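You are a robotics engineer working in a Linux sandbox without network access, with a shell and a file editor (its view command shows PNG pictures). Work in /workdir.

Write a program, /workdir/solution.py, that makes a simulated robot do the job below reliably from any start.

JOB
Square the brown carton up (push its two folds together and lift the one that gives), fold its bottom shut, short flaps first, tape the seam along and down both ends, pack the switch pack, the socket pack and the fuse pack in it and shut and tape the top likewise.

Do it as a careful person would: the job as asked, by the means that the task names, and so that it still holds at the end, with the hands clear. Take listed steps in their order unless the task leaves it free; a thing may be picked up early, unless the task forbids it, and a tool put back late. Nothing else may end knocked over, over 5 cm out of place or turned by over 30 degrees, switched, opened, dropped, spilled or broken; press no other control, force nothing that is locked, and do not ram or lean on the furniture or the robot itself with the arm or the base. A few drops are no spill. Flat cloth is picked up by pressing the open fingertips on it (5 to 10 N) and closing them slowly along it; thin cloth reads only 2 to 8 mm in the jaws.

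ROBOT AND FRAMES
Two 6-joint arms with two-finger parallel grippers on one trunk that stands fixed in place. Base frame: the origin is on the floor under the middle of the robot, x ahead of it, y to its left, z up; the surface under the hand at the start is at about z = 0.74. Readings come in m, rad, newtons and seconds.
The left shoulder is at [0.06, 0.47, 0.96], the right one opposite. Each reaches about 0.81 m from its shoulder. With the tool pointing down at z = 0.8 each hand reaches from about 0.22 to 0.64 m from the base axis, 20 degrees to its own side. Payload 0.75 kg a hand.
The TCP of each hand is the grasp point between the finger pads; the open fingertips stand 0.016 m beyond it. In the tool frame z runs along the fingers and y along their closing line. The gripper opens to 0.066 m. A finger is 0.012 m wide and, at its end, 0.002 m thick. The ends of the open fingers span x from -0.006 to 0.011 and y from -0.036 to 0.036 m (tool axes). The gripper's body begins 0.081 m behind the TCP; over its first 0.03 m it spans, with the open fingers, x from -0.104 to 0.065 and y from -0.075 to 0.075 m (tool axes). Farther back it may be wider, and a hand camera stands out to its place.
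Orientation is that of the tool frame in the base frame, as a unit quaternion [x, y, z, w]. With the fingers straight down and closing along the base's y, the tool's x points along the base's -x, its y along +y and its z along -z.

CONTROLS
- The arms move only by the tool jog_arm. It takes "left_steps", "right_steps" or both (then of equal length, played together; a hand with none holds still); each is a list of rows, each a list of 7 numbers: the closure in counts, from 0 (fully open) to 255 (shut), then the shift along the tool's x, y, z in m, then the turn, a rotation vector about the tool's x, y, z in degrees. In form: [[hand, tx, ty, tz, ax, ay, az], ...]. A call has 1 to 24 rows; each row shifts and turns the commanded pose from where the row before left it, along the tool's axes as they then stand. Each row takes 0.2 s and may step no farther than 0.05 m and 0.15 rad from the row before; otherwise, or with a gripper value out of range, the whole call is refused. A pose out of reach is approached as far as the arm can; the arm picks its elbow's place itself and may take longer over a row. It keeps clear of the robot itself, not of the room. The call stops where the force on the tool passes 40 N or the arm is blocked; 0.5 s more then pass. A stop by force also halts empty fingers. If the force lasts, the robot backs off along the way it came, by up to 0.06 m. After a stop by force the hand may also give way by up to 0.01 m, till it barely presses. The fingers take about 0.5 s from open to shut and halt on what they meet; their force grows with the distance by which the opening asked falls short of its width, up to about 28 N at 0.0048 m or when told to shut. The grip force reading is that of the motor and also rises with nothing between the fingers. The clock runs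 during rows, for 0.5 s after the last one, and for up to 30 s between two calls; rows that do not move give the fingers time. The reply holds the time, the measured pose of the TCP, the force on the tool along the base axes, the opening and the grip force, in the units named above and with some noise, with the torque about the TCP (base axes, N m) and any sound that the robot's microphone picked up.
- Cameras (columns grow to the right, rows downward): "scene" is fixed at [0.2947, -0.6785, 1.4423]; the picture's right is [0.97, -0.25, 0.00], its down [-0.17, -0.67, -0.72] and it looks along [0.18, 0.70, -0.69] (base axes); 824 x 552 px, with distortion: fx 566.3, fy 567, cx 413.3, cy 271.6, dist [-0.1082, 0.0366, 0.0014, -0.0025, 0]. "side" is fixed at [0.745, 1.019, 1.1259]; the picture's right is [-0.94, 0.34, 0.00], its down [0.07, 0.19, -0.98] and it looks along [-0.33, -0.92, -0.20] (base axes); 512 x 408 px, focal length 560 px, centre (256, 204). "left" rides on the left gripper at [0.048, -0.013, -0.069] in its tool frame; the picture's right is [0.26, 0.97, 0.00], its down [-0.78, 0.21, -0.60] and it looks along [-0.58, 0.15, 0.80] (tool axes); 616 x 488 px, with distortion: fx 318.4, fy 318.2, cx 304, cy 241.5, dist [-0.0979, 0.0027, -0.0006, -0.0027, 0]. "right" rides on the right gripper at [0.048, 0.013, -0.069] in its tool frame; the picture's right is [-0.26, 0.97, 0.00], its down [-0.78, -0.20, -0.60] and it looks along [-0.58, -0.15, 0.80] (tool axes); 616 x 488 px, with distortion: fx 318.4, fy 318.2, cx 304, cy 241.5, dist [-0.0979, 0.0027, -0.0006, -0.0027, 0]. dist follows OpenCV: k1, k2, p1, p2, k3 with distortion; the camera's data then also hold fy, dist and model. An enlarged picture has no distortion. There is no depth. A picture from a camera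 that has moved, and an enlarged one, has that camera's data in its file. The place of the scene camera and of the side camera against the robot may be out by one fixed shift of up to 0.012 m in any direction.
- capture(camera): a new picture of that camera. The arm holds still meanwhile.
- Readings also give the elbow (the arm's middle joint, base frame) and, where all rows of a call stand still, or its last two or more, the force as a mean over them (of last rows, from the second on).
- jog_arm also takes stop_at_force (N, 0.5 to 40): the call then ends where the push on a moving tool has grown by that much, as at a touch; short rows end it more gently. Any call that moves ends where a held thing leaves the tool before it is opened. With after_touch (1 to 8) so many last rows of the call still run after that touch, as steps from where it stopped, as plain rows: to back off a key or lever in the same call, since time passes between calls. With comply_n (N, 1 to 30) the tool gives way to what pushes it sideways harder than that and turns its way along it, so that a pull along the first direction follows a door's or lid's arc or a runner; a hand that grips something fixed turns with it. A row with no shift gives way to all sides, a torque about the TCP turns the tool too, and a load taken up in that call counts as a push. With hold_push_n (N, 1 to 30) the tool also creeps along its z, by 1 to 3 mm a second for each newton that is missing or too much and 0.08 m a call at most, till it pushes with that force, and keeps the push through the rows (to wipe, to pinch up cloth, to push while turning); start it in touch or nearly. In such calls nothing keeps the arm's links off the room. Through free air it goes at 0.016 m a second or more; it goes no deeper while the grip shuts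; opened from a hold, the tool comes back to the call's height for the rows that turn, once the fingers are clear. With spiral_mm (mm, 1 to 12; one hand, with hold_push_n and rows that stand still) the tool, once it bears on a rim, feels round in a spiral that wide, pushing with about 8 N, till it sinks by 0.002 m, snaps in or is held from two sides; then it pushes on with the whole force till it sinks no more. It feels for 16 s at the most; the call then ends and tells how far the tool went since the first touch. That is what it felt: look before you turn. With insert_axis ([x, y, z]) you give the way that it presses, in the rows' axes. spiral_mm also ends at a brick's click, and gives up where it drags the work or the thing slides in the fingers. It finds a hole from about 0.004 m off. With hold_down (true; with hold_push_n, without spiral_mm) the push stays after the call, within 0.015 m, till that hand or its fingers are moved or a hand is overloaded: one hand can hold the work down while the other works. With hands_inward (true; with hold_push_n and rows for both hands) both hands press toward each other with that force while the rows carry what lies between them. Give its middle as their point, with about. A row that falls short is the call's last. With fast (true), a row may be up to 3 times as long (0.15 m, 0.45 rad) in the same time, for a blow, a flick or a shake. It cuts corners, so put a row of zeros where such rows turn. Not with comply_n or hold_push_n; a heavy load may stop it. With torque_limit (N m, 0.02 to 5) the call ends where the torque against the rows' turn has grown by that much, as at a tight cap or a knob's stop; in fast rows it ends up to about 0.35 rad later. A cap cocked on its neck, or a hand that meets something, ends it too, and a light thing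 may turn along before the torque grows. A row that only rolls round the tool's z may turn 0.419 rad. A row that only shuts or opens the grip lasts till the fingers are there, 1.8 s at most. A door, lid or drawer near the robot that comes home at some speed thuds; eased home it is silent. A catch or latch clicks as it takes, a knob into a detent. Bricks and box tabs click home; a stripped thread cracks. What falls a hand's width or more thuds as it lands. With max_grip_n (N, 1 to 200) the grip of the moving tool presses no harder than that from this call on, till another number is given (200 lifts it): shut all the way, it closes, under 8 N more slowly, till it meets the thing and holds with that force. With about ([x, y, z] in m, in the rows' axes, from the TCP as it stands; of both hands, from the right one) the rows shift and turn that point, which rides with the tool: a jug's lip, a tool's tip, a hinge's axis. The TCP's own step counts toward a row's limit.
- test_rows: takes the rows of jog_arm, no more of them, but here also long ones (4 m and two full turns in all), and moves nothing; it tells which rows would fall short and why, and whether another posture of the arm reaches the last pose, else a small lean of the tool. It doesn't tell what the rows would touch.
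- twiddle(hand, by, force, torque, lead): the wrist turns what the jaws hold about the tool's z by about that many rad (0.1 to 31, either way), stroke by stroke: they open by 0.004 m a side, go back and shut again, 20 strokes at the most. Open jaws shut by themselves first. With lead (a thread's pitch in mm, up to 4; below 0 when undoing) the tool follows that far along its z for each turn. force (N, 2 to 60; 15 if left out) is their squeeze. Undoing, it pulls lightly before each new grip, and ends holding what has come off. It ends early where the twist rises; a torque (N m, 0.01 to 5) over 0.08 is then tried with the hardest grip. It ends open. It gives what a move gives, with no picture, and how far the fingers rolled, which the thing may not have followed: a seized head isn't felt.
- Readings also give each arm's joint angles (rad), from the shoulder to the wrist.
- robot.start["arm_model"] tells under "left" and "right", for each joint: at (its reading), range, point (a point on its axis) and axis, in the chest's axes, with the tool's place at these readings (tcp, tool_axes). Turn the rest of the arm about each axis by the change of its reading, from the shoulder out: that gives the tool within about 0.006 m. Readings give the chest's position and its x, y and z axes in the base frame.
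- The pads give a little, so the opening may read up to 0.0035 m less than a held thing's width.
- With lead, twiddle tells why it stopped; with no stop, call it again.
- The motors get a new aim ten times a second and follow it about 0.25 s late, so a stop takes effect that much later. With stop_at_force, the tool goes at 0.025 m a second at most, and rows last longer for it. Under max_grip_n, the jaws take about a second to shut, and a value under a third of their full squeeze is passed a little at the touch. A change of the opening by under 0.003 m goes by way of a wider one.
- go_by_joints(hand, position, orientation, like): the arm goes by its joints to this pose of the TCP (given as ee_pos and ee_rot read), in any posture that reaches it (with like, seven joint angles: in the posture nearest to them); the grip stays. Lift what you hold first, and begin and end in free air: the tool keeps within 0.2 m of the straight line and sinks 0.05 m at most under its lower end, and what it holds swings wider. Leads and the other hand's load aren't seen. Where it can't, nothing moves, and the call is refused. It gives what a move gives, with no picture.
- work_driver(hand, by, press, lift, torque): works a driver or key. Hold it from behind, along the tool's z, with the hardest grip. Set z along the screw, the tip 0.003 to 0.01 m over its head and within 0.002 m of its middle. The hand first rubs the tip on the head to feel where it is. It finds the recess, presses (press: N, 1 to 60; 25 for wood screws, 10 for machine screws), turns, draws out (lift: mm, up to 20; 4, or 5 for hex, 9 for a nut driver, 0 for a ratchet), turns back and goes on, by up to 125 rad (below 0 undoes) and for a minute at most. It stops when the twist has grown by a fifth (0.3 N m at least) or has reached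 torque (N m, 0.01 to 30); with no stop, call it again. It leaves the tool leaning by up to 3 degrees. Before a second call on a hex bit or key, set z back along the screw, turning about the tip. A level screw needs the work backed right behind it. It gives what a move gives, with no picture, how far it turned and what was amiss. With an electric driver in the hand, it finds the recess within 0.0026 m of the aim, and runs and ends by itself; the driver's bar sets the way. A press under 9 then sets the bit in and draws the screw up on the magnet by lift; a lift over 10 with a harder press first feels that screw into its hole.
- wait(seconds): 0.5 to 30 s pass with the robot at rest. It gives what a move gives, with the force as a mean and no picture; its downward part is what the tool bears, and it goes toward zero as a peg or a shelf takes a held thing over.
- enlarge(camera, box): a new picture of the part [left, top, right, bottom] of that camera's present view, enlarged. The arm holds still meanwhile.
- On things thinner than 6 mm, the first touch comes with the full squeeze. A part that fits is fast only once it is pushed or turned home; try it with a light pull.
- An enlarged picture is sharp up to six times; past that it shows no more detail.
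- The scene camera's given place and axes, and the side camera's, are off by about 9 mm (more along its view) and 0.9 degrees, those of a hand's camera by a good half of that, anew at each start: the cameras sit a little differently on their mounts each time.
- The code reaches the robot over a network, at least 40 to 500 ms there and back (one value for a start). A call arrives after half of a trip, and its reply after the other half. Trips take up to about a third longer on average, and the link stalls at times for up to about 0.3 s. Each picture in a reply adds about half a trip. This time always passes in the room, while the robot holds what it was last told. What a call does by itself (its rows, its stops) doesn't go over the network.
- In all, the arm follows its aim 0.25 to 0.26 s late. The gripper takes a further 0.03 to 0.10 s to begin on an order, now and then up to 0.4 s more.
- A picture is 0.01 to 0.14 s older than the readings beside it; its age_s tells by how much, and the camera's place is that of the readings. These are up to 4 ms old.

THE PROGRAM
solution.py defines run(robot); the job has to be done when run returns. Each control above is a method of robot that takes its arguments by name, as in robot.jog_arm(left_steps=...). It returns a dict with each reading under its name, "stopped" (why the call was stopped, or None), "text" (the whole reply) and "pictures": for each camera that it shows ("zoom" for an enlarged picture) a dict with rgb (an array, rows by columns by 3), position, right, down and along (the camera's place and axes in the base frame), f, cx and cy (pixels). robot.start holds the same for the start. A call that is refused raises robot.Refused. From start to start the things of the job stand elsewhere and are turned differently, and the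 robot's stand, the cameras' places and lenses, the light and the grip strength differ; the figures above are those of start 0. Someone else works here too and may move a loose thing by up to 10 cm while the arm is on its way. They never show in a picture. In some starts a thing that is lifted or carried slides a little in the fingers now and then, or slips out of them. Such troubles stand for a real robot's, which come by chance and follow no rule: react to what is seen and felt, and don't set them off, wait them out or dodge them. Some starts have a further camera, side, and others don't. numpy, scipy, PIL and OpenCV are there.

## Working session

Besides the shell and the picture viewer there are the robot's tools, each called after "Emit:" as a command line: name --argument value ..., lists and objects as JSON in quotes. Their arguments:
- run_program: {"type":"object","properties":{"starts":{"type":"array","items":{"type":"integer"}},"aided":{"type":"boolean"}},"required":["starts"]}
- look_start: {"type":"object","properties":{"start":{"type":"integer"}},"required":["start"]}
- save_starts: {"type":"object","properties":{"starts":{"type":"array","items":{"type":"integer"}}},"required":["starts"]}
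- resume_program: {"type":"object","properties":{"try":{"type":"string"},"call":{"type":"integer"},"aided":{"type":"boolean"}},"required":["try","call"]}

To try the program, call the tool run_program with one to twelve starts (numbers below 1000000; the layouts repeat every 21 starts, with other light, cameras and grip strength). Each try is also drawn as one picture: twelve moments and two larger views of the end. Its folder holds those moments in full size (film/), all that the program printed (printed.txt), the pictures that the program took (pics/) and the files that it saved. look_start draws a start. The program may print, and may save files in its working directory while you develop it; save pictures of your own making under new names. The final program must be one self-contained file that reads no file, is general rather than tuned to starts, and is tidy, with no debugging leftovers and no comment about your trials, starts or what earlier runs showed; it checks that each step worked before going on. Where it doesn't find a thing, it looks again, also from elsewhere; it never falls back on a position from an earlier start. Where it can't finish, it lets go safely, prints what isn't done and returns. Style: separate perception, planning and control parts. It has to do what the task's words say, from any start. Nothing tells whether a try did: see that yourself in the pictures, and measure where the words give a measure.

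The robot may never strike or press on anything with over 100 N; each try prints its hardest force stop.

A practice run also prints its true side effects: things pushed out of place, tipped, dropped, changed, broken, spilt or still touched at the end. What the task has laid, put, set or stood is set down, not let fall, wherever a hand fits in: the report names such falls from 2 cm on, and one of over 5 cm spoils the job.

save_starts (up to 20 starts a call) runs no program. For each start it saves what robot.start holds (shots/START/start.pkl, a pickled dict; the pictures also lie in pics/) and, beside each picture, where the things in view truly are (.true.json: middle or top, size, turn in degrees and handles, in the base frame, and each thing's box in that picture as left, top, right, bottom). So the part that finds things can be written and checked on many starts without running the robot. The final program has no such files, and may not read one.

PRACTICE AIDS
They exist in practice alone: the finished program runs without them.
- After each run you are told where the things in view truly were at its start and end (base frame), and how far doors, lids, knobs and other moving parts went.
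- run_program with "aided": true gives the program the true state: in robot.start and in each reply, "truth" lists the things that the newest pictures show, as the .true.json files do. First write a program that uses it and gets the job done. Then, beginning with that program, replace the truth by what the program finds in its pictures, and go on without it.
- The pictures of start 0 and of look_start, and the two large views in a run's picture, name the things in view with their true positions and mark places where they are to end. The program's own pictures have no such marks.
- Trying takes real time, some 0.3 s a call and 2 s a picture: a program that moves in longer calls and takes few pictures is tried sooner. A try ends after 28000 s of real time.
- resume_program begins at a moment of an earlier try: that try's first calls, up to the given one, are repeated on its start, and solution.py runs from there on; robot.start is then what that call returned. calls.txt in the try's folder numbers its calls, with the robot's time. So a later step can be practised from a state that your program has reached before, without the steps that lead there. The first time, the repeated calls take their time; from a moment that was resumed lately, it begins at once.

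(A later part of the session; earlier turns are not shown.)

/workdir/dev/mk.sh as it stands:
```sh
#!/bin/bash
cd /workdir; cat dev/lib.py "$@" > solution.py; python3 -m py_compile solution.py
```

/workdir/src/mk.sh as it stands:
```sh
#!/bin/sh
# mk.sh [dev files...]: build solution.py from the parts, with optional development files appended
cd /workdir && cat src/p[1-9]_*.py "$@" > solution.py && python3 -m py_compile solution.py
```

```bash
cd /workdir && for r in runs/06[0-7]_*; do echo $r $(grep -o ' c[0-9]* ' $r/log.txt | uniq | tr -d '\n' | cut -c1-200); done; cat src/p4_planning.py
```

```text
runs/060_start19 c2 c1 c2 c0 c2 c1 c2 c0 c2 c1 c2 c0 c2 c0 c2
runs/060_start4 c2 c27 c78 c121 c128 c131 c135 c92 c90 c86 c78 c79 c82 c83 c98 c118 c90 c89 c91 c105 c113 c92
runs/061_start19
runs/062_start19 c2 c3 c8 c3 c2 c7 c2
runs/063_start11 c2 c5 c2 c0 c2 c0 c2 c5 c2 c0 c2 c0 c2 c0 c2 c16 c34 c92 c117 c116 c64 c0 c64
runs/063_start16 c2 c0 c2 c1 c2 c0 c2 c12 c30 c89 c121 c123 c125 c132 c135 c92 c90 c91 c89 c86 c85 c86 c87 c88 c89 c88 c0 c88 c87 c88 c90 c88 c0 c88
runs/063_start19 c2 c13 c30 c88 c115 c121 c122 c124 c130 c135 c93 c92 c90 c89 c90 c89 c88 c87 c88 c89 c88 c87 c88 c89 c87 c0 c87
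runs/063_start3 c2 c0 c2 c0 c2 c0 c2 c0 c2 c0 c2 c0 c2 c0 c2 c0 c2 c1 c2 c0 c2 c1 c2 c0 c2
runs/064_start16 c83 c82 c84 c87 c88 c87 c88 c90 c88 c0 c88 c90 c87 c88 c89 c88 c87 c88 c87
runs/065_start16 c88 c0 c88 c0 c88 c0 c88 c3 c88 c0 c88 c0 c88
runs/066_start16 c88 c0 c88 c92 c0 c92 c0 c92 c0 c92 c2 c92
runs/067_start16 c92 c0 c92 c0 c92 c0 c92 c2 c92 c1 c92


# ======================================================================================
# Planning: paths
# ======================================================================================

@dataclass
class Plan:
    """One way to do a move with one hand: its stages are lists of fingertip poses."""
    stages: list
    cost: float = 0.0
    label: object = None
    path: np.ndarray = None
    room: float = -1.0
    score: float = -99.0


class Planner:
    """Finds joint paths that keep the arms within their range and clear of the scene."""

    def __init__(self, control, scene):
        self.control, self.scene, self.arms = control, scene, control.arms
        self.random = np.random.default_rng(0)

    def clearance(self, hand, q, boxes, opening=None, touch=(), partner=None):
        """Least distance of each posture from the table, the boxes and the other arm.

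        Fingers and load may touch what `touch` names; `partner` is the other arm's posture.
        """
        arm = self.arms[hand]
        centres, radii = arm.spheres(np.nan_to_num(q), self.control.opening[hand] if opening is None else opening)
        may_touch = np.arange(len(radii)) < FINGERS
        first = FINGERS + len(BODY_SPHERES)
        may_touch[first:first + len(arm.held)] = True
        gaps = centres[..., 2] - TABLE - radii + ("table" in touch) * may_touch
        for box in boxes:
            gaps = np.minimum(gaps, box.distance(centres) - radii + box.name.startswith(tuple(touch)) * may_touch)
        from_base = np.linalg.norm(centres - (arm.shoulder - 0.05 * Z), axis=-1) - 0.085 - radii
        gaps[..., :-4] = np.minimum(gaps, from_base)[..., :-4]
        if partner is not None:
            others, other_radii = self.arms[other(hand)].spheres(partner, self.control.opening[other(hand)])
            apart = np.linalg.norm(centres[..., :, None, :] - others[..., None, :, :], axis=-1) - other_radii
            gaps = np.minimum(gaps, apart.min(-1) - radii)
        return gaps.min(-1)

    def rank(self, hand, plans, boxes, opening=None, touch=(), flips=(False, True), room=0.015):
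        """The plans that the arm can follow, best first, each with its joint path."""
        arm, out = self.arms[hand], []
        for plan in plans:
            points, tools = interpolate([pose for stage in plan.stages for pose in stage])
            for flipped in flips:
                path = arm.joints(points, tools, flipped)
                margin = min(joint_margin(path).min(), 0.6 - np.abs(np.diff(path, axis=0)).max(initial=0))
                if not margin > 0.015:
                    continue
                gap = self.clearance(hand, path, boxes, opening, touch).min()
                travel = np.abs(path[0] - self.control.aim[hand]).sum()
                score = min(margin / 0.2, 1) + 2 * min(gap / room, 1) - plan.cost - 0.02 * travel
                out.append(replace(plan, path=path, room=gap, score=score))
        return sorted(out, key=lambda plan: -plan.score)

    def pair(self, ranked, least=-0.004):
        """The best plans for both hands, of equally many stages, that keep the hands apart."""
        options = sorted(itertools.product(ranked["left"][:8], ranked["right"][:8]),
                         key=lambda both: -both[0].score - both[1].score)
        best = None
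        for left, right in options:
            if min(left.room, right.room) < least:
                continue
            joints = {}
            for hand, plan in zip(HANDS, (left, right)):
                poses = [pose for stage in plan.stages for pose in stage]
                joints[hand] = self.arms[hand].joints(*map(np.array, zip(*poses)), plan.path[0, 4] < 0)
            apart = self.clearance("left", joints["left"], [], touch=("table",), partner=joints["right"]).min()
            score = left.score + right.score + 2 * min(apart / 0.015, 1)
            if apart > least and (best is None or score > best[0]):
                best = score, {"left": left, "right": right}
        if best is None:
            raise Failure("the hands cannot both reach their places")
        return best[1]

    def along(self, ways, step):
        """Joint paths that take each hand straight through its poses, all in step."""
        ways = {hand: [self.control.aimed(hand), *poses] for hand, poses in ways.items()}
        paths = {hand: [] for hand in ways}
        for k in range(len(next(iter(ways.values()))) - 1):
            count = max(len(interpolate(way[k:k + 2], step, 0.11)[0]) - 1 for way in ways.values())
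            share = np.arange(1, count + 1)[:, None] / count
            for hand, way in ways.items():
                (p0, r0), (p1, r1) = way[k:k + 2]
                paths[hand] += list(self.arms[hand].joints(
                    p0 + (p1 - p0) * share, r0 @ from_rotvec(to_rotvec(r0.T @ r1) * share),
                    self.control.aim[hand][4] < 0))
        for hand, path in paths.items():
            last = self.control.aim[hand]
            for k, q in enumerate(path):             # hold still at a pose that cannot be taken
                usable = np.abs(q - last).max() < 1.0 and np.all(np.abs(q - np.clip(q, *JOINT_RANGE.T)) < 0.1)
                path[k] = last = np.clip(q, *JOINT_RANGE.T) if usable else last
        return paths

    def joint_line(self, hand, postures):
        """Rows along straight joint moves. The wrist bends through straight with all else still."""
        corners = [postures[0]]
        for a, b in zip(postures, postures[1:]):
            if a[4] * b[4] < 0:
                middle = a + (b - a) * a[4] / (a[4] - b[4])
                corners += [np.r_[middle[:4], math.copysign(0.26, end[4]), middle[5]] for end in (a, b)]
            corners.append(b)
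        path = []
        for a, b in zip(corners, corners[1:]):
            points, tools = self.arms[hand].pose(a + (b - a) * np.linspace(0, 1, 9)[:, None])
            twists = np.arccos(np.clip(((tools[1:] * tools[:-1]).sum((1, 2)) - 1) / 2, -1, 1))
            count = math.ceil(max(8 * np.linalg.norm(np.diff(points, axis=0), axis=1).max() / 0.038,
                                  8 * twists.max() / 0.12, np.abs(b - a).max() / 0.15, 1))
            path += list(a + (b - a) * np.arange(1, count + 1)[:, None] / count)

    def transit(self, hand, goal, allowed=None):
        """A path through free air to the posture, or None. `allowed` may rule out postures."""
        arm, start = self.arms[hand], self.control.aim[hand]
        boxes, partner = self.scene.boxes(), self.control.aim[other(hand)]
        ends = self.clearance(hand, np.array([start, goal]), boxes, partner=partner)

        def lifted(q, height):
            point, tool = arm.pose(q)
            point = point + height * Z
            return arm.joints(point, arm.within_reach(point, tool), q[4] < 0)

        def routes():
            yield []
            for up, down in ((0, 0.06), (0.06, 0), (0.06, 0.06), (0.13, 0.06), (0.06, 0.13), (0.14, 0.14)):
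                yield [lifted(q, height) for q, height in ((start, up), (goal, down)) if height]
            for attempt in range(240):
                spread = (0.1 + attempt / 400) * vec(1, 0.7, 0.7, 1.5, 1.2, 1.5)
                vias = [start + (goal - start) * share + spread * self.random.normal(vec(0, -1, 0, 0, 0, 0))
                        for share in ((0.5,), (0.2, 0.8))[attempt % 2]]
                if attempt % 3 == 0:
                    vias = [lifted(start, 0.08), *vias, lifted(goal, 0.08)]
                yield vias

        best = None
        for vias in routes():
            if any(not joint_margin(q) > 0.05 for q in vias):
                continue
            path = self.joint_line(hand, [start, *vias, goal])
            if allowed is not None and not allowed(path):
                continue
            points = arm.pose(path)[0]
            needed = np.minimum.reduce([np.full(len(path), 0.03)] + [
                gap - 0.004 + 0.15 * np.linalg.norm(points - arm.pose(q)[0], axis=1)
                for gap, q in zip(ends, (start, goal))])
            spare = (self.clearance(hand, path, boxes, partner=partner) - needed).min()
            if spare >= 0:
                return path
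            if spare > -0.012 and (best is None or spare > best[0]):
                best = spare, path
        return None if best is None else best[1]

    def viewpoints(self, hand, target, distance, slope, used, side):
        """Postures from which a hand's camera sees the target over the fingers, best first.

        The view should look down by about `slope`, differ from those from the places `used`
        and come from the level direction `side`, if there is one.
        """
        arm, partner = self.arms[hand], self.control.aim[other(hand)]
        bearing, down, roll, flipped = (own.ravel() for own in np.meshgrid(
            np.arange(0, 360, 15), np.arange(25, 86, 10), np.arange(0, 360, 30), (False, True)))
        sight = axis_turns(2, np.radians(bearing)) @ axis_turns(1, np.radians(90 + down))
        tools = sight @ axis_turns(2, np.radians(roll)) @ turn(X, -15) @ arm.camera[1].T
        eyes = target - distance * sight[..., 2]
        q = arm.joints(eyes + tools @ (TIP - arm.camera[0]), tools, flipped)
        able = joint_margin(q) > 0.1
        q, eyes, down = q[able], eyes[able], down[able]
        gap = self.clearance(hand, q, self.scene.boxes(), OPEN, partner=partner)
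        score = (np.minimum(joint_margin(q) / 0.3, 1) + 2 * np.minimum(gap / 0.05, 1) - np.abs(down - slope) / 25
                 - 0.2 * np.abs(q - self.control.aim[hand]).sum(1))
        if side is not None:
            score -= 4 * np.linalg.norm(unit((eyes - target)[:, :2]) - side[:2], axis=1)
        for place in used:
            score -= 3 * np.clip((unit(eyes - target) @ unit(place - target) - 0.6) / 0.4, 0, 1)
        centres, radii = self.arms[other(hand)].spheres(partner)
        for share in (0.35, 0.6, 0.85):
            apart = np.linalg.norm((target + share * (eyes - target))[:, None] - centres, axis=-1) - radii
            score -= np.clip(1 - apart.min(1) / 0.08, 0, 2)
        return [q[k] for k in np.argsort(-score) if gap[k] > 0.025]


class Mover:
    """Carries out planned moves."""

    def __init__(self, control, planner):
        self.control, self.planner, self.arms = control, planner, control.arms

    def follow(self, ways, step=0.02, hold=0, **options):
        """Move the hands straight through their poses. Returns why they stopped, or None."""
        return self.control.play(self.planner.along(ways, step), hold, **options)

    def insist(self, ways, limit=0.025):
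        """Follow the poses one by one, leading each hand by what the load holds it back.

        Returns whether the hands got through.
        """
        lead = {hand: np.zeros(3) for hand in ways}
        for poses in zip(*ways.values()):
            goals = dict(zip(ways, poses))
            if self.follow({hand: [(point + lead[hand], tool)] for hand, (point, tool) in goals.items()}, 0.01):
                return False
            for hand, (point, _) in goals.items():
                if np.linalg.norm(point - self.control.pose(hand)[0]) > 0.045:
                    return False
                behind = self.control.shortfall(hand)
                lead[hand] = 0.8 * behind * min(1, limit / max(np.linalg.norm(behind), 1e-6))
        return True

    def shift(self, hand, by, step=0.02, **options):
        point, tool = self.control.aimed(hand)
        return self.follow({hand: [(point + by, tool)]}, step, **options)

    def try_reach(self, hand, goal, allowed=None, hold=0):
        """Bring a hand to a posture through free air. Returns whether it got there."""
        for _ in range(3):
            path = self.planner.transit(hand, goal, allowed)
            if path is None:
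                break
            stopped = self.control.play({hand: path}, hold)
            if stopped and "left the tool" in stopped:
                if len(self.arms[hand].held):
                    raise Slip(f"the {hand} hand lost what it held")
            elif stopped:
                self.shift(hand, 0.03 * Z)
            elif np.abs(self.control.measured(hand) - goal).max() < 0.15:
                return True
            else:
                self.control.take_over(hand)
                self.control.adrift.add(hand)
        return False

    def reach(self, hand, goal, allowed=None):
        """Put a hand exactly into a posture, parking the other one if it is in the way."""
        if not self.try_reach(hand, goal, allowed):
            if not len(self.arms[other(hand)].held):
                self.park(other(hand))
            if not self.try_reach(hand, goal, allowed):
                raise Failure(f"the {hand} hand finds no free way")
        self.control.settle(hand)

    def reach_both(self, goals):
        """Bring both hands to their postures, first the one whose goal the other does not block."""
        def blocked(hand):
            return self.planner.clearance(hand, goals[hand], [], touch=("table",),
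                                          partner=self.control.aim[other(hand)]) < 0.03
        order = sorted(HANDS, key=blocked)
        if blocked(order[0]):
            self.park(order[1])
        for hand in order:
            self.reach(hand, goals[hand])
        if np.abs(self.control.aim[order[0]] - goals[order[0]]).max() > 0.05:
            self.reach(order[0], goals[order[0]])

    def park(self, hand):
        """Take a hand up to its own side, away from the table."""
        now = self.control.aim[hand]
        goal = vec(0.25, -0.35, 1.75, np.clip(now[3], -0.6, 0.6), math.copysign(0.8, now[4]), now[5])
        path = self.planner.transit(hand, goal)
        if path is not None:
            self.control.play({hand: path})
```

```bash
cd /workdir && cat src/p2_things.py src/p3_control.py; cat dev/go.sh
```

```text
# ======================================================================================
# Models of the things
# ======================================================================================

TABLE = 0.74
BOARD = 0.0035
HALF_LENGTH, HALF_WIDTH = 0.1118, 0.0768         # to the middle of the walls' board
SHORT_HINGE, LONG_HINGE = 0.0475, 0.051          # from the middle of the walls
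FLAP = 0.075
SHUT = LONG_HINGE + BOARD / 2
OPEN_FLAPS, SHUT_FLAPS = (0.0,) * 4, (90.0,) * 4


@dataclass(frozen=True)
class Carton:
    """The carton is a tube with four flaps at either mouth.

    u runs along its long walls, `axis` through the tube and w across. The `upper` mouth is the
    one that `axis` points to: on top when the carton stands, its bottom when it lies. Flaps are
    listed as -u, +u (the short ones), -w, +w; 0 is straight, 90 shut, below 0 splayed.
    `corner` is the angle between the walls: about 2 when flat, 90 when square.
    """
    x: float
    y: float
    yaw: float
    lying: bool = True
    corner: float = 2.0
    upper: tuple = OPEN_FLAPS
    lower: tuple = OPEN_FLAPS

    @property
    def axes(self):
        u = heading(self.yaw)
        axis = np.cross(u, Z) if self.lying else Z
        return np.column_stack([u, np.cross(axis, u), axis])

    @property
    def rise(self):
        """Half the distance between the long walls."""
        return (HALF_WIDTH - BOARD / 2) * sin(self.corner) + BOARD / 2

    @property
    def centre(self):
        if self.lying:
            return vec(self.x, self.y, TABLE + self.rise + BOARD / 2)
        return vec(self.x, self.y, TABLE + max(SHUT, LONG_HINGE + FLAP * cos(self.lower[2])))

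    def at(self, along, across, height):
        return self.centre + self.axes @ vec(along, across, height)

    def ground(self):
        """A tall box over the ground that it takes."""
        along, across = HALF_LENGTH + HALF_WIDTH * abs(cos(self.corner)), HALF_WIDTH + BOARD / 2
        half = vec(along, LONG_HINGE + FLAP if self.lying else across, 1)
        return Box("ground", vec(self.x, self.y, TABLE), turn(Z, self.yaw), half)

    def wall(self, side):
        """Middle, inward normal, hinge height and half length of a wall, in the carton's axes."""
        sign = 1 if side % 2 else -1
        c, s = cos(self.corner), sin(self.corner)
        if side < 2:
            return sign * vec(0.11 + s * BOARD / 2, -c * BOARD / 2, 0), -sign * vec(s, -c, 0), SHORT_HINGE, 0.075
        return sign * vec(0.075 * c, self.rise, 0), -sign * Y, LONG_HINGE, 0.11

    def hinge(self, side):
        """Middle of an upper flap's hinge, and its wall's inward normal."""
        middle, inward, height, _ = self.wall(side)
        return self.centre + self.axes @ (middle + height * Z), self.axes @ inward

    def boxes(self):
        out = []
        for side in range(4):
            middle, inward, height, length = self.wall(side)
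            edge = np.cross(Z, inward)
            out.append(Box(f"carton wall {side}", middle, np.column_stack([inward, edge, Z]),
                           vec(BOARD / 2, length, height)))
            for mouth, sign, angles in (("upper", 1, self.upper), ("lower", -1, self.lower)):
                tilt = angles[side]
                along = sign * cos(tilt) * Z + sin(tilt) * inward
                out.append(Box(f"carton {mouth} flap {side}", middle + sign * height * Z + along * FLAP / 2,
                               np.column_stack([np.cross(edge, along), edge, along]),
                               vec(BOARD / 2, length - 0.001, FLAP / 2)))
        centre, axes = self.centre, self.axes
        return [box.placed(centre, axes) for box in out]


PACK_SIZES = {"switch pack": (0.115, 0.056, 0.034), "socket pack": (0.115, 0.056, 0.038),
              "fuse pack": (0.085, 0.05, 0.034)}


@dataclass(frozen=True)
class Pack:
    name: str
    x: float
    y: float
    yaw: float
    size: tuple
    foot: float = TABLE

    @property
    def centre(self):
        return vec(self.x, self.y, self.foot + self.size[2] / 2)

    @property
    def axes(self):
        return turn(Z, self.yaw)

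    def boxes(self):
        return [Box(self.name, self.centre, self.axes, vec(*self.size) / 2)]

    def spheres(self):
        length, width, height = np.array(self.size) / 2
        return np.array([[along, across, 0, height + 0.003] for across in (height - width, width - height)
                         for along in np.linspace(height - length, length - height, 4)])


# The tape gun's frame: origin in the middle of the handle, x toward the nose, z up when it lies.
GUN_HEIGHT = 0.029
ROLL, ROLL_RADIUS = vec(0.1283, 0.0267, 0), 0.054
ROLLER, ROLLER_RADIUS = vec(0.2335, -0.0335, 0), 0.0125
TAPE_WIDTH, HANDLE_WIDTH = 0.048, 0.022
GUN_MASS, GUN_BALANCE = 0.55, vec(0.12, 0, 0)
GUN_PARTS = [block("gun handle", (-0.06, -0.011, -0.016), (0.068, 0.011, 0.016)),
             Drum("gun roll", ROLL, np.eye(3), vec(ROLL_RADIUS, ROLL_RADIUS, TAPE_WIDTH / 2)),
             Drum("gun hub", ROLL, np.eye(3), vec(0.038, 0.038, TAPE_WIDTH / 2 + 0.0005)),
             Box("gun tape", vec(0.1985, -0.012, 0), turn(Z, -55), vec(0.041, 0.0005, TAPE_WIDTH / 2)),
             Drum("gun roller", ROLLER, np.eye(3), vec(ROLLER_RADIUS, ROLLER_RADIUS, 0.026))]
GUN_SPHERES = np.array([[-0.045, 0, 0, 0.02], [0, 0, 0, 0.02], [*ROLLER, 0.029], [0.2, -0.01, 0, 0.029]]
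                       + [[*(ROLL + 0.03 * heading(a)), 0.029] for a in range(0, 360, 60)])


@dataclass(frozen=True)
class Gun:
    x: float
    y: float
    yaw: float

    @property
    def centre(self):
        return vec(self.x, self.y, TABLE + GUN_HEIGHT)

    @property
    def axes(self):
        return turn(Z, self.yaw)

    def boxes(self):
        return [box.placed(self.centre, self.axes) for box in GUN_PARTS]


@dataclass
class Grip:
    """The pose of the fingertips in the frame of a thing."""
    point: np.ndarray
    axes: np.ndarray

    def on(self, centre, axes):
        """The fingertips' pose when the thing has this one."""
        return centre + axes @ self.point, axes @ self.axes

    def carried(self, point, tool):
        """The thing's pose when the fingertips have this one."""
        axes = tool @ self.axes.T
        return point - axes @ self.point, axes

    def in_tool(self, points):
        return (points - self.point) @ self.axes + TIP

    def spheres(self, spheres):
        return np.column_stack([self.in_tool(spheres[:, :3]), spheres[:, 3]])


@dataclass
class Scene:
    """What is known to stand on the table."""
    carton: Carton = None
    gun: Gun = None
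    packs: dict = field(default_factory=dict)
    fixtures: list = field(default_factory=list)
    table: np.ndarray = None                     # outline of the table top

    def boxes(self, without=()):
        things = [thing for thing in (self.carton, self.gun, *self.packs.values()) if thing is not None]
        boxes = [box for thing in things for box in thing.boxes()] + self.fixtures + [PLATFORM]
        return [box for box in boxes if not box.name.startswith(tuple(without))]

    def on_table(self, points):
        """How far points lie within the table's outline."""
        sides = unit(np.roll(self.table, -1, 0) - self.table)
        inward = sides[:, ::-1] * vec(-1, 1)
        inward *= np.sign(((self.table.mean(0) - self.table) * inward).sum(1))[:, None]
        return (points[..., :2] @ inward.T - (self.table * inward).sum(1)).min(-1)


# ======================================================================================
# Control
# ======================================================================================

FRICTION_LAG = vec(0.0045, 0.011, 0.009, 0.003, 0.003, 0.005)    # rad that each joint trails its aim
SOFTNESS = np.array([[0, 0.0026, 0.003, 0.014, 0.014, 0],        # rad that it gives for each N m of gravity
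                     [0.0115, 0.0055, 0.004, 0.02, 0.011, 0.02]])    # and of a push
ROWS_PER_CALL = 24


class Control:
    """Plays joint paths as jog rows, with friction, gravity and the wanted push fed forward."""

    def __init__(self, robot):
        self.robot = robot
        self.arms = {hand: Arm(hand) for hand in HANDS}
        self.reading = robot.start
        self.sounds = []
        self.aim, self.command, self.trend, self.push = {}, {}, {}, {}
        self.opening = {hand: OPEN for hand in HANDS}
        self.adrift = set(HANDS)                 # hands whose commanded pose is not known exactly
        for hand in HANDS:
            self.take_over(hand)

    def note(self, reply):
        if "left_ee_pos" in reply:
            self.reading = reply
        for line in reply.get("text", "").splitlines():
            if "heard:" in line:
                self.sounds += [sound.strip() for sound in line.split("heard:")[1].split(",")]
        return reply

    def measured(self, hand):
        """Joint angles now; they are worked out from the tool's pose, which is read more finely."""
        read = np.delete(self.reading[hand + "_joint angles"], 2)
        tool = Rotation.from_quat(self.reading[hand + "_ee_rot"]).as_matrix()
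        fine = self.arms[hand].read_joints(np.array(self.reading[hand + "_ee_pos"]), tool, read[4] < 0)
        return fine if np.abs(fine - read).max() < 0.015 else read

    def take_over(self, hand):
        """Go on from where the hand is."""
        self.aim[hand] = self.measured(hand)
        self.command[hand] = self.arms[hand].read_pose(self.aim[hand])
        self.trend[hand], self.push[hand] = np.zeros(6), np.zeros(3)

    def pose(self, hand):
        return self.arms[hand].pose(self.measured(hand))

    def aimed(self, hand):
        return self.arms[hand].pose(self.aim[hand])

    def shortfall(self, hand):
        """From the fingertips to where they are told to be."""
        return self.aimed(hand)[0] - self.pose(hand)[0]

    def force(self, hand):
        return np.array(self.reading[hand + "_contact_force"])

    def width(self, hand):
        return self.reading[hand + "_grip_width"]

    def check_hold(self, hand, width):
        if abs(self.width(hand) - width) > 0.008:
            raise Slip(f"the {hand} hand lost what it held")

    def feed_forward(self, hand, q, trend, push):
        arm = self.arms[hand]
        ahead = q + FRICTION_LAG * trend - (SOFTNESS * arm.torques(q, push)).sum(0)
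        return arm.read_pose(np.clip(ahead, JOINT_RANGE[:, 0] + 0.002, JOINT_RANGE[:, 1] - 0.002))

    def rows(self, hand, path, pushes):
        """Jog rows for a joint path, each with the state that it leaves. A new push sets in over the first rows."""
        closure = round(255 * (1 - self.opening[hand] / OPEN))
        last, trend, (point, tool) = self.aim[hand], self.trend[hand], self.command[hand]
        out = []
        for k, q in enumerate(path):
            trend = np.clip(trend + (q - last) / 0.0007, -1, 1)
            last, force = q, pushes[k] + (self.push[hand] - pushes[0]) * max(0, 1 - (k + 1) / min(len(path), 4))
            goal, goal_tool = self.feed_forward(hand, q, trend, force)
            shift, twist = tool.T @ (goal - point), to_rotvec(tool.T @ goal_tool)
            shift *= min(1, 0.049 / max(np.linalg.norm(shift), 1e-9))
            twist *= min(1, 0.149 / max(np.linalg.norm(twist), 1e-9))
            point, tool = point + tool @ shift, tool @ from_rotvec(twist)
            out.append(([closure, *shift.tolist(), *np.degrees(twist).tolist()], (q, trend, force, (point, tool))))
        return out

    def play(self, paths, hold=0, push=None, squeeze=0, **options):
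        """Play the hands' joint paths together. Returns why the move was stopped, or None.

        The fingertips push with the forces in `push`, and toward each other with `squeeze`.
        """
        count = max(len(path) for path in paths.values()) + hold
        paths = {hand: np.array([*path, *[path[-1]] * (count - len(path))]) for hand, path in paths.items()}
        pushes = {hand: np.zeros((count, 3)) + (push or {}).get(hand, 0) for hand in paths}
        if squeeze:
            tips = {hand: self.arms[hand].pose(path)[0] for hand, path in paths.items()}
            pushes = {hand: own + squeeze * unit(tips[other(hand)] - tips[hand]) for hand, own in pushes.items()}
        rows = {hand: self.rows(hand, path, pushes[hand]) for hand, path in paths.items()}
        for first in range(0, count, ROWS_PER_CALL):
            parts = {hand: own[first:first + ROWS_PER_CALL] for hand, own in rows.items()}
            steps = {hand + "_steps": [row for row, _ in part] for hand, part in parts.items()}
            reply = self.note(self.robot.jog_arm(**steps, **options))
            if reply["stopped"]:
                for hand in HANDS:
                    self.take_over(hand)
                self.adrift = set(HANDS)
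                return reply["stopped"]
            for hand, part in parts.items():
                self.aim[hand], self.trend[hand], self.push[hand], self.command[hand] = part[-1][1]
        return None

    def settle(self, hand, tolerance=0.004):
        """In free air: put the hand on its aim by its joints if it has come to rest off it."""
        q = self.aim[hand]
        askew = np.linalg.norm(to_rotvec(self.pose(hand)[1].T @ self.aimed(hand)[1]))
        if hand not in self.adrift and np.linalg.norm(self.shortfall(hand)) < tolerance and askew < 0.025:
            return
        trend = np.clip((q - self.measured(hand)) / 0.003, -1, 1)
        point, tool = self.feed_forward(hand, q, trend, np.zeros(3))
        try:
            self.note(self.robot.go_by_joints(hand=hand, position=point.tolist(), like=np.insert(q, 2, 0).tolist(),
                                              orientation=Rotation.from_matrix(tool).as_quat().tolist()))
        except self.robot.Refused:
            self.take_over(hand)
            return
        self.command[hand], self.trend[hand] = (point, tool), trend
        self.adrift.discard(hand)

    def grip(self, hand, opening, **options):
        self.opening[hand] = opening
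        return self.play({hand: [self.aim[hand]]}, **options)

    def wait(self, seconds):
        self.note(self.robot.wait(seconds=seconds))

    def capture(self, hand):
        return self.note(self.robot.capture(camera=hand))["pictures"][hand]
#!/bin/sh
# go.sh [run K] [NAME=value ...]: build with the shim, optionally resuming at step K of a run
cd /workdir; python3 - "$@" <<'P'
import sys,base64,zlib,pickle,glob
a=[x for x in sys.argv[1:] if '=' not in x]; o=''
if a:
    d=glob.glob(f'runs/{a[0]}*')[0]; b=open(f'{d}/state{a[1]}.pkl','rb').read(); o+='RESUME=%r\n'%base64.b64encode(zlib.compress(b)); print('resume',d,'call',pickle.loads(b)['n'])
o+=''.join(x+'\n' for x in sys.argv[1:] if '=' in x)
open('/tmp/opts.py','w').write(o)
P
src/mk.sh dev/aid.py $X /tmp/opts.py
```

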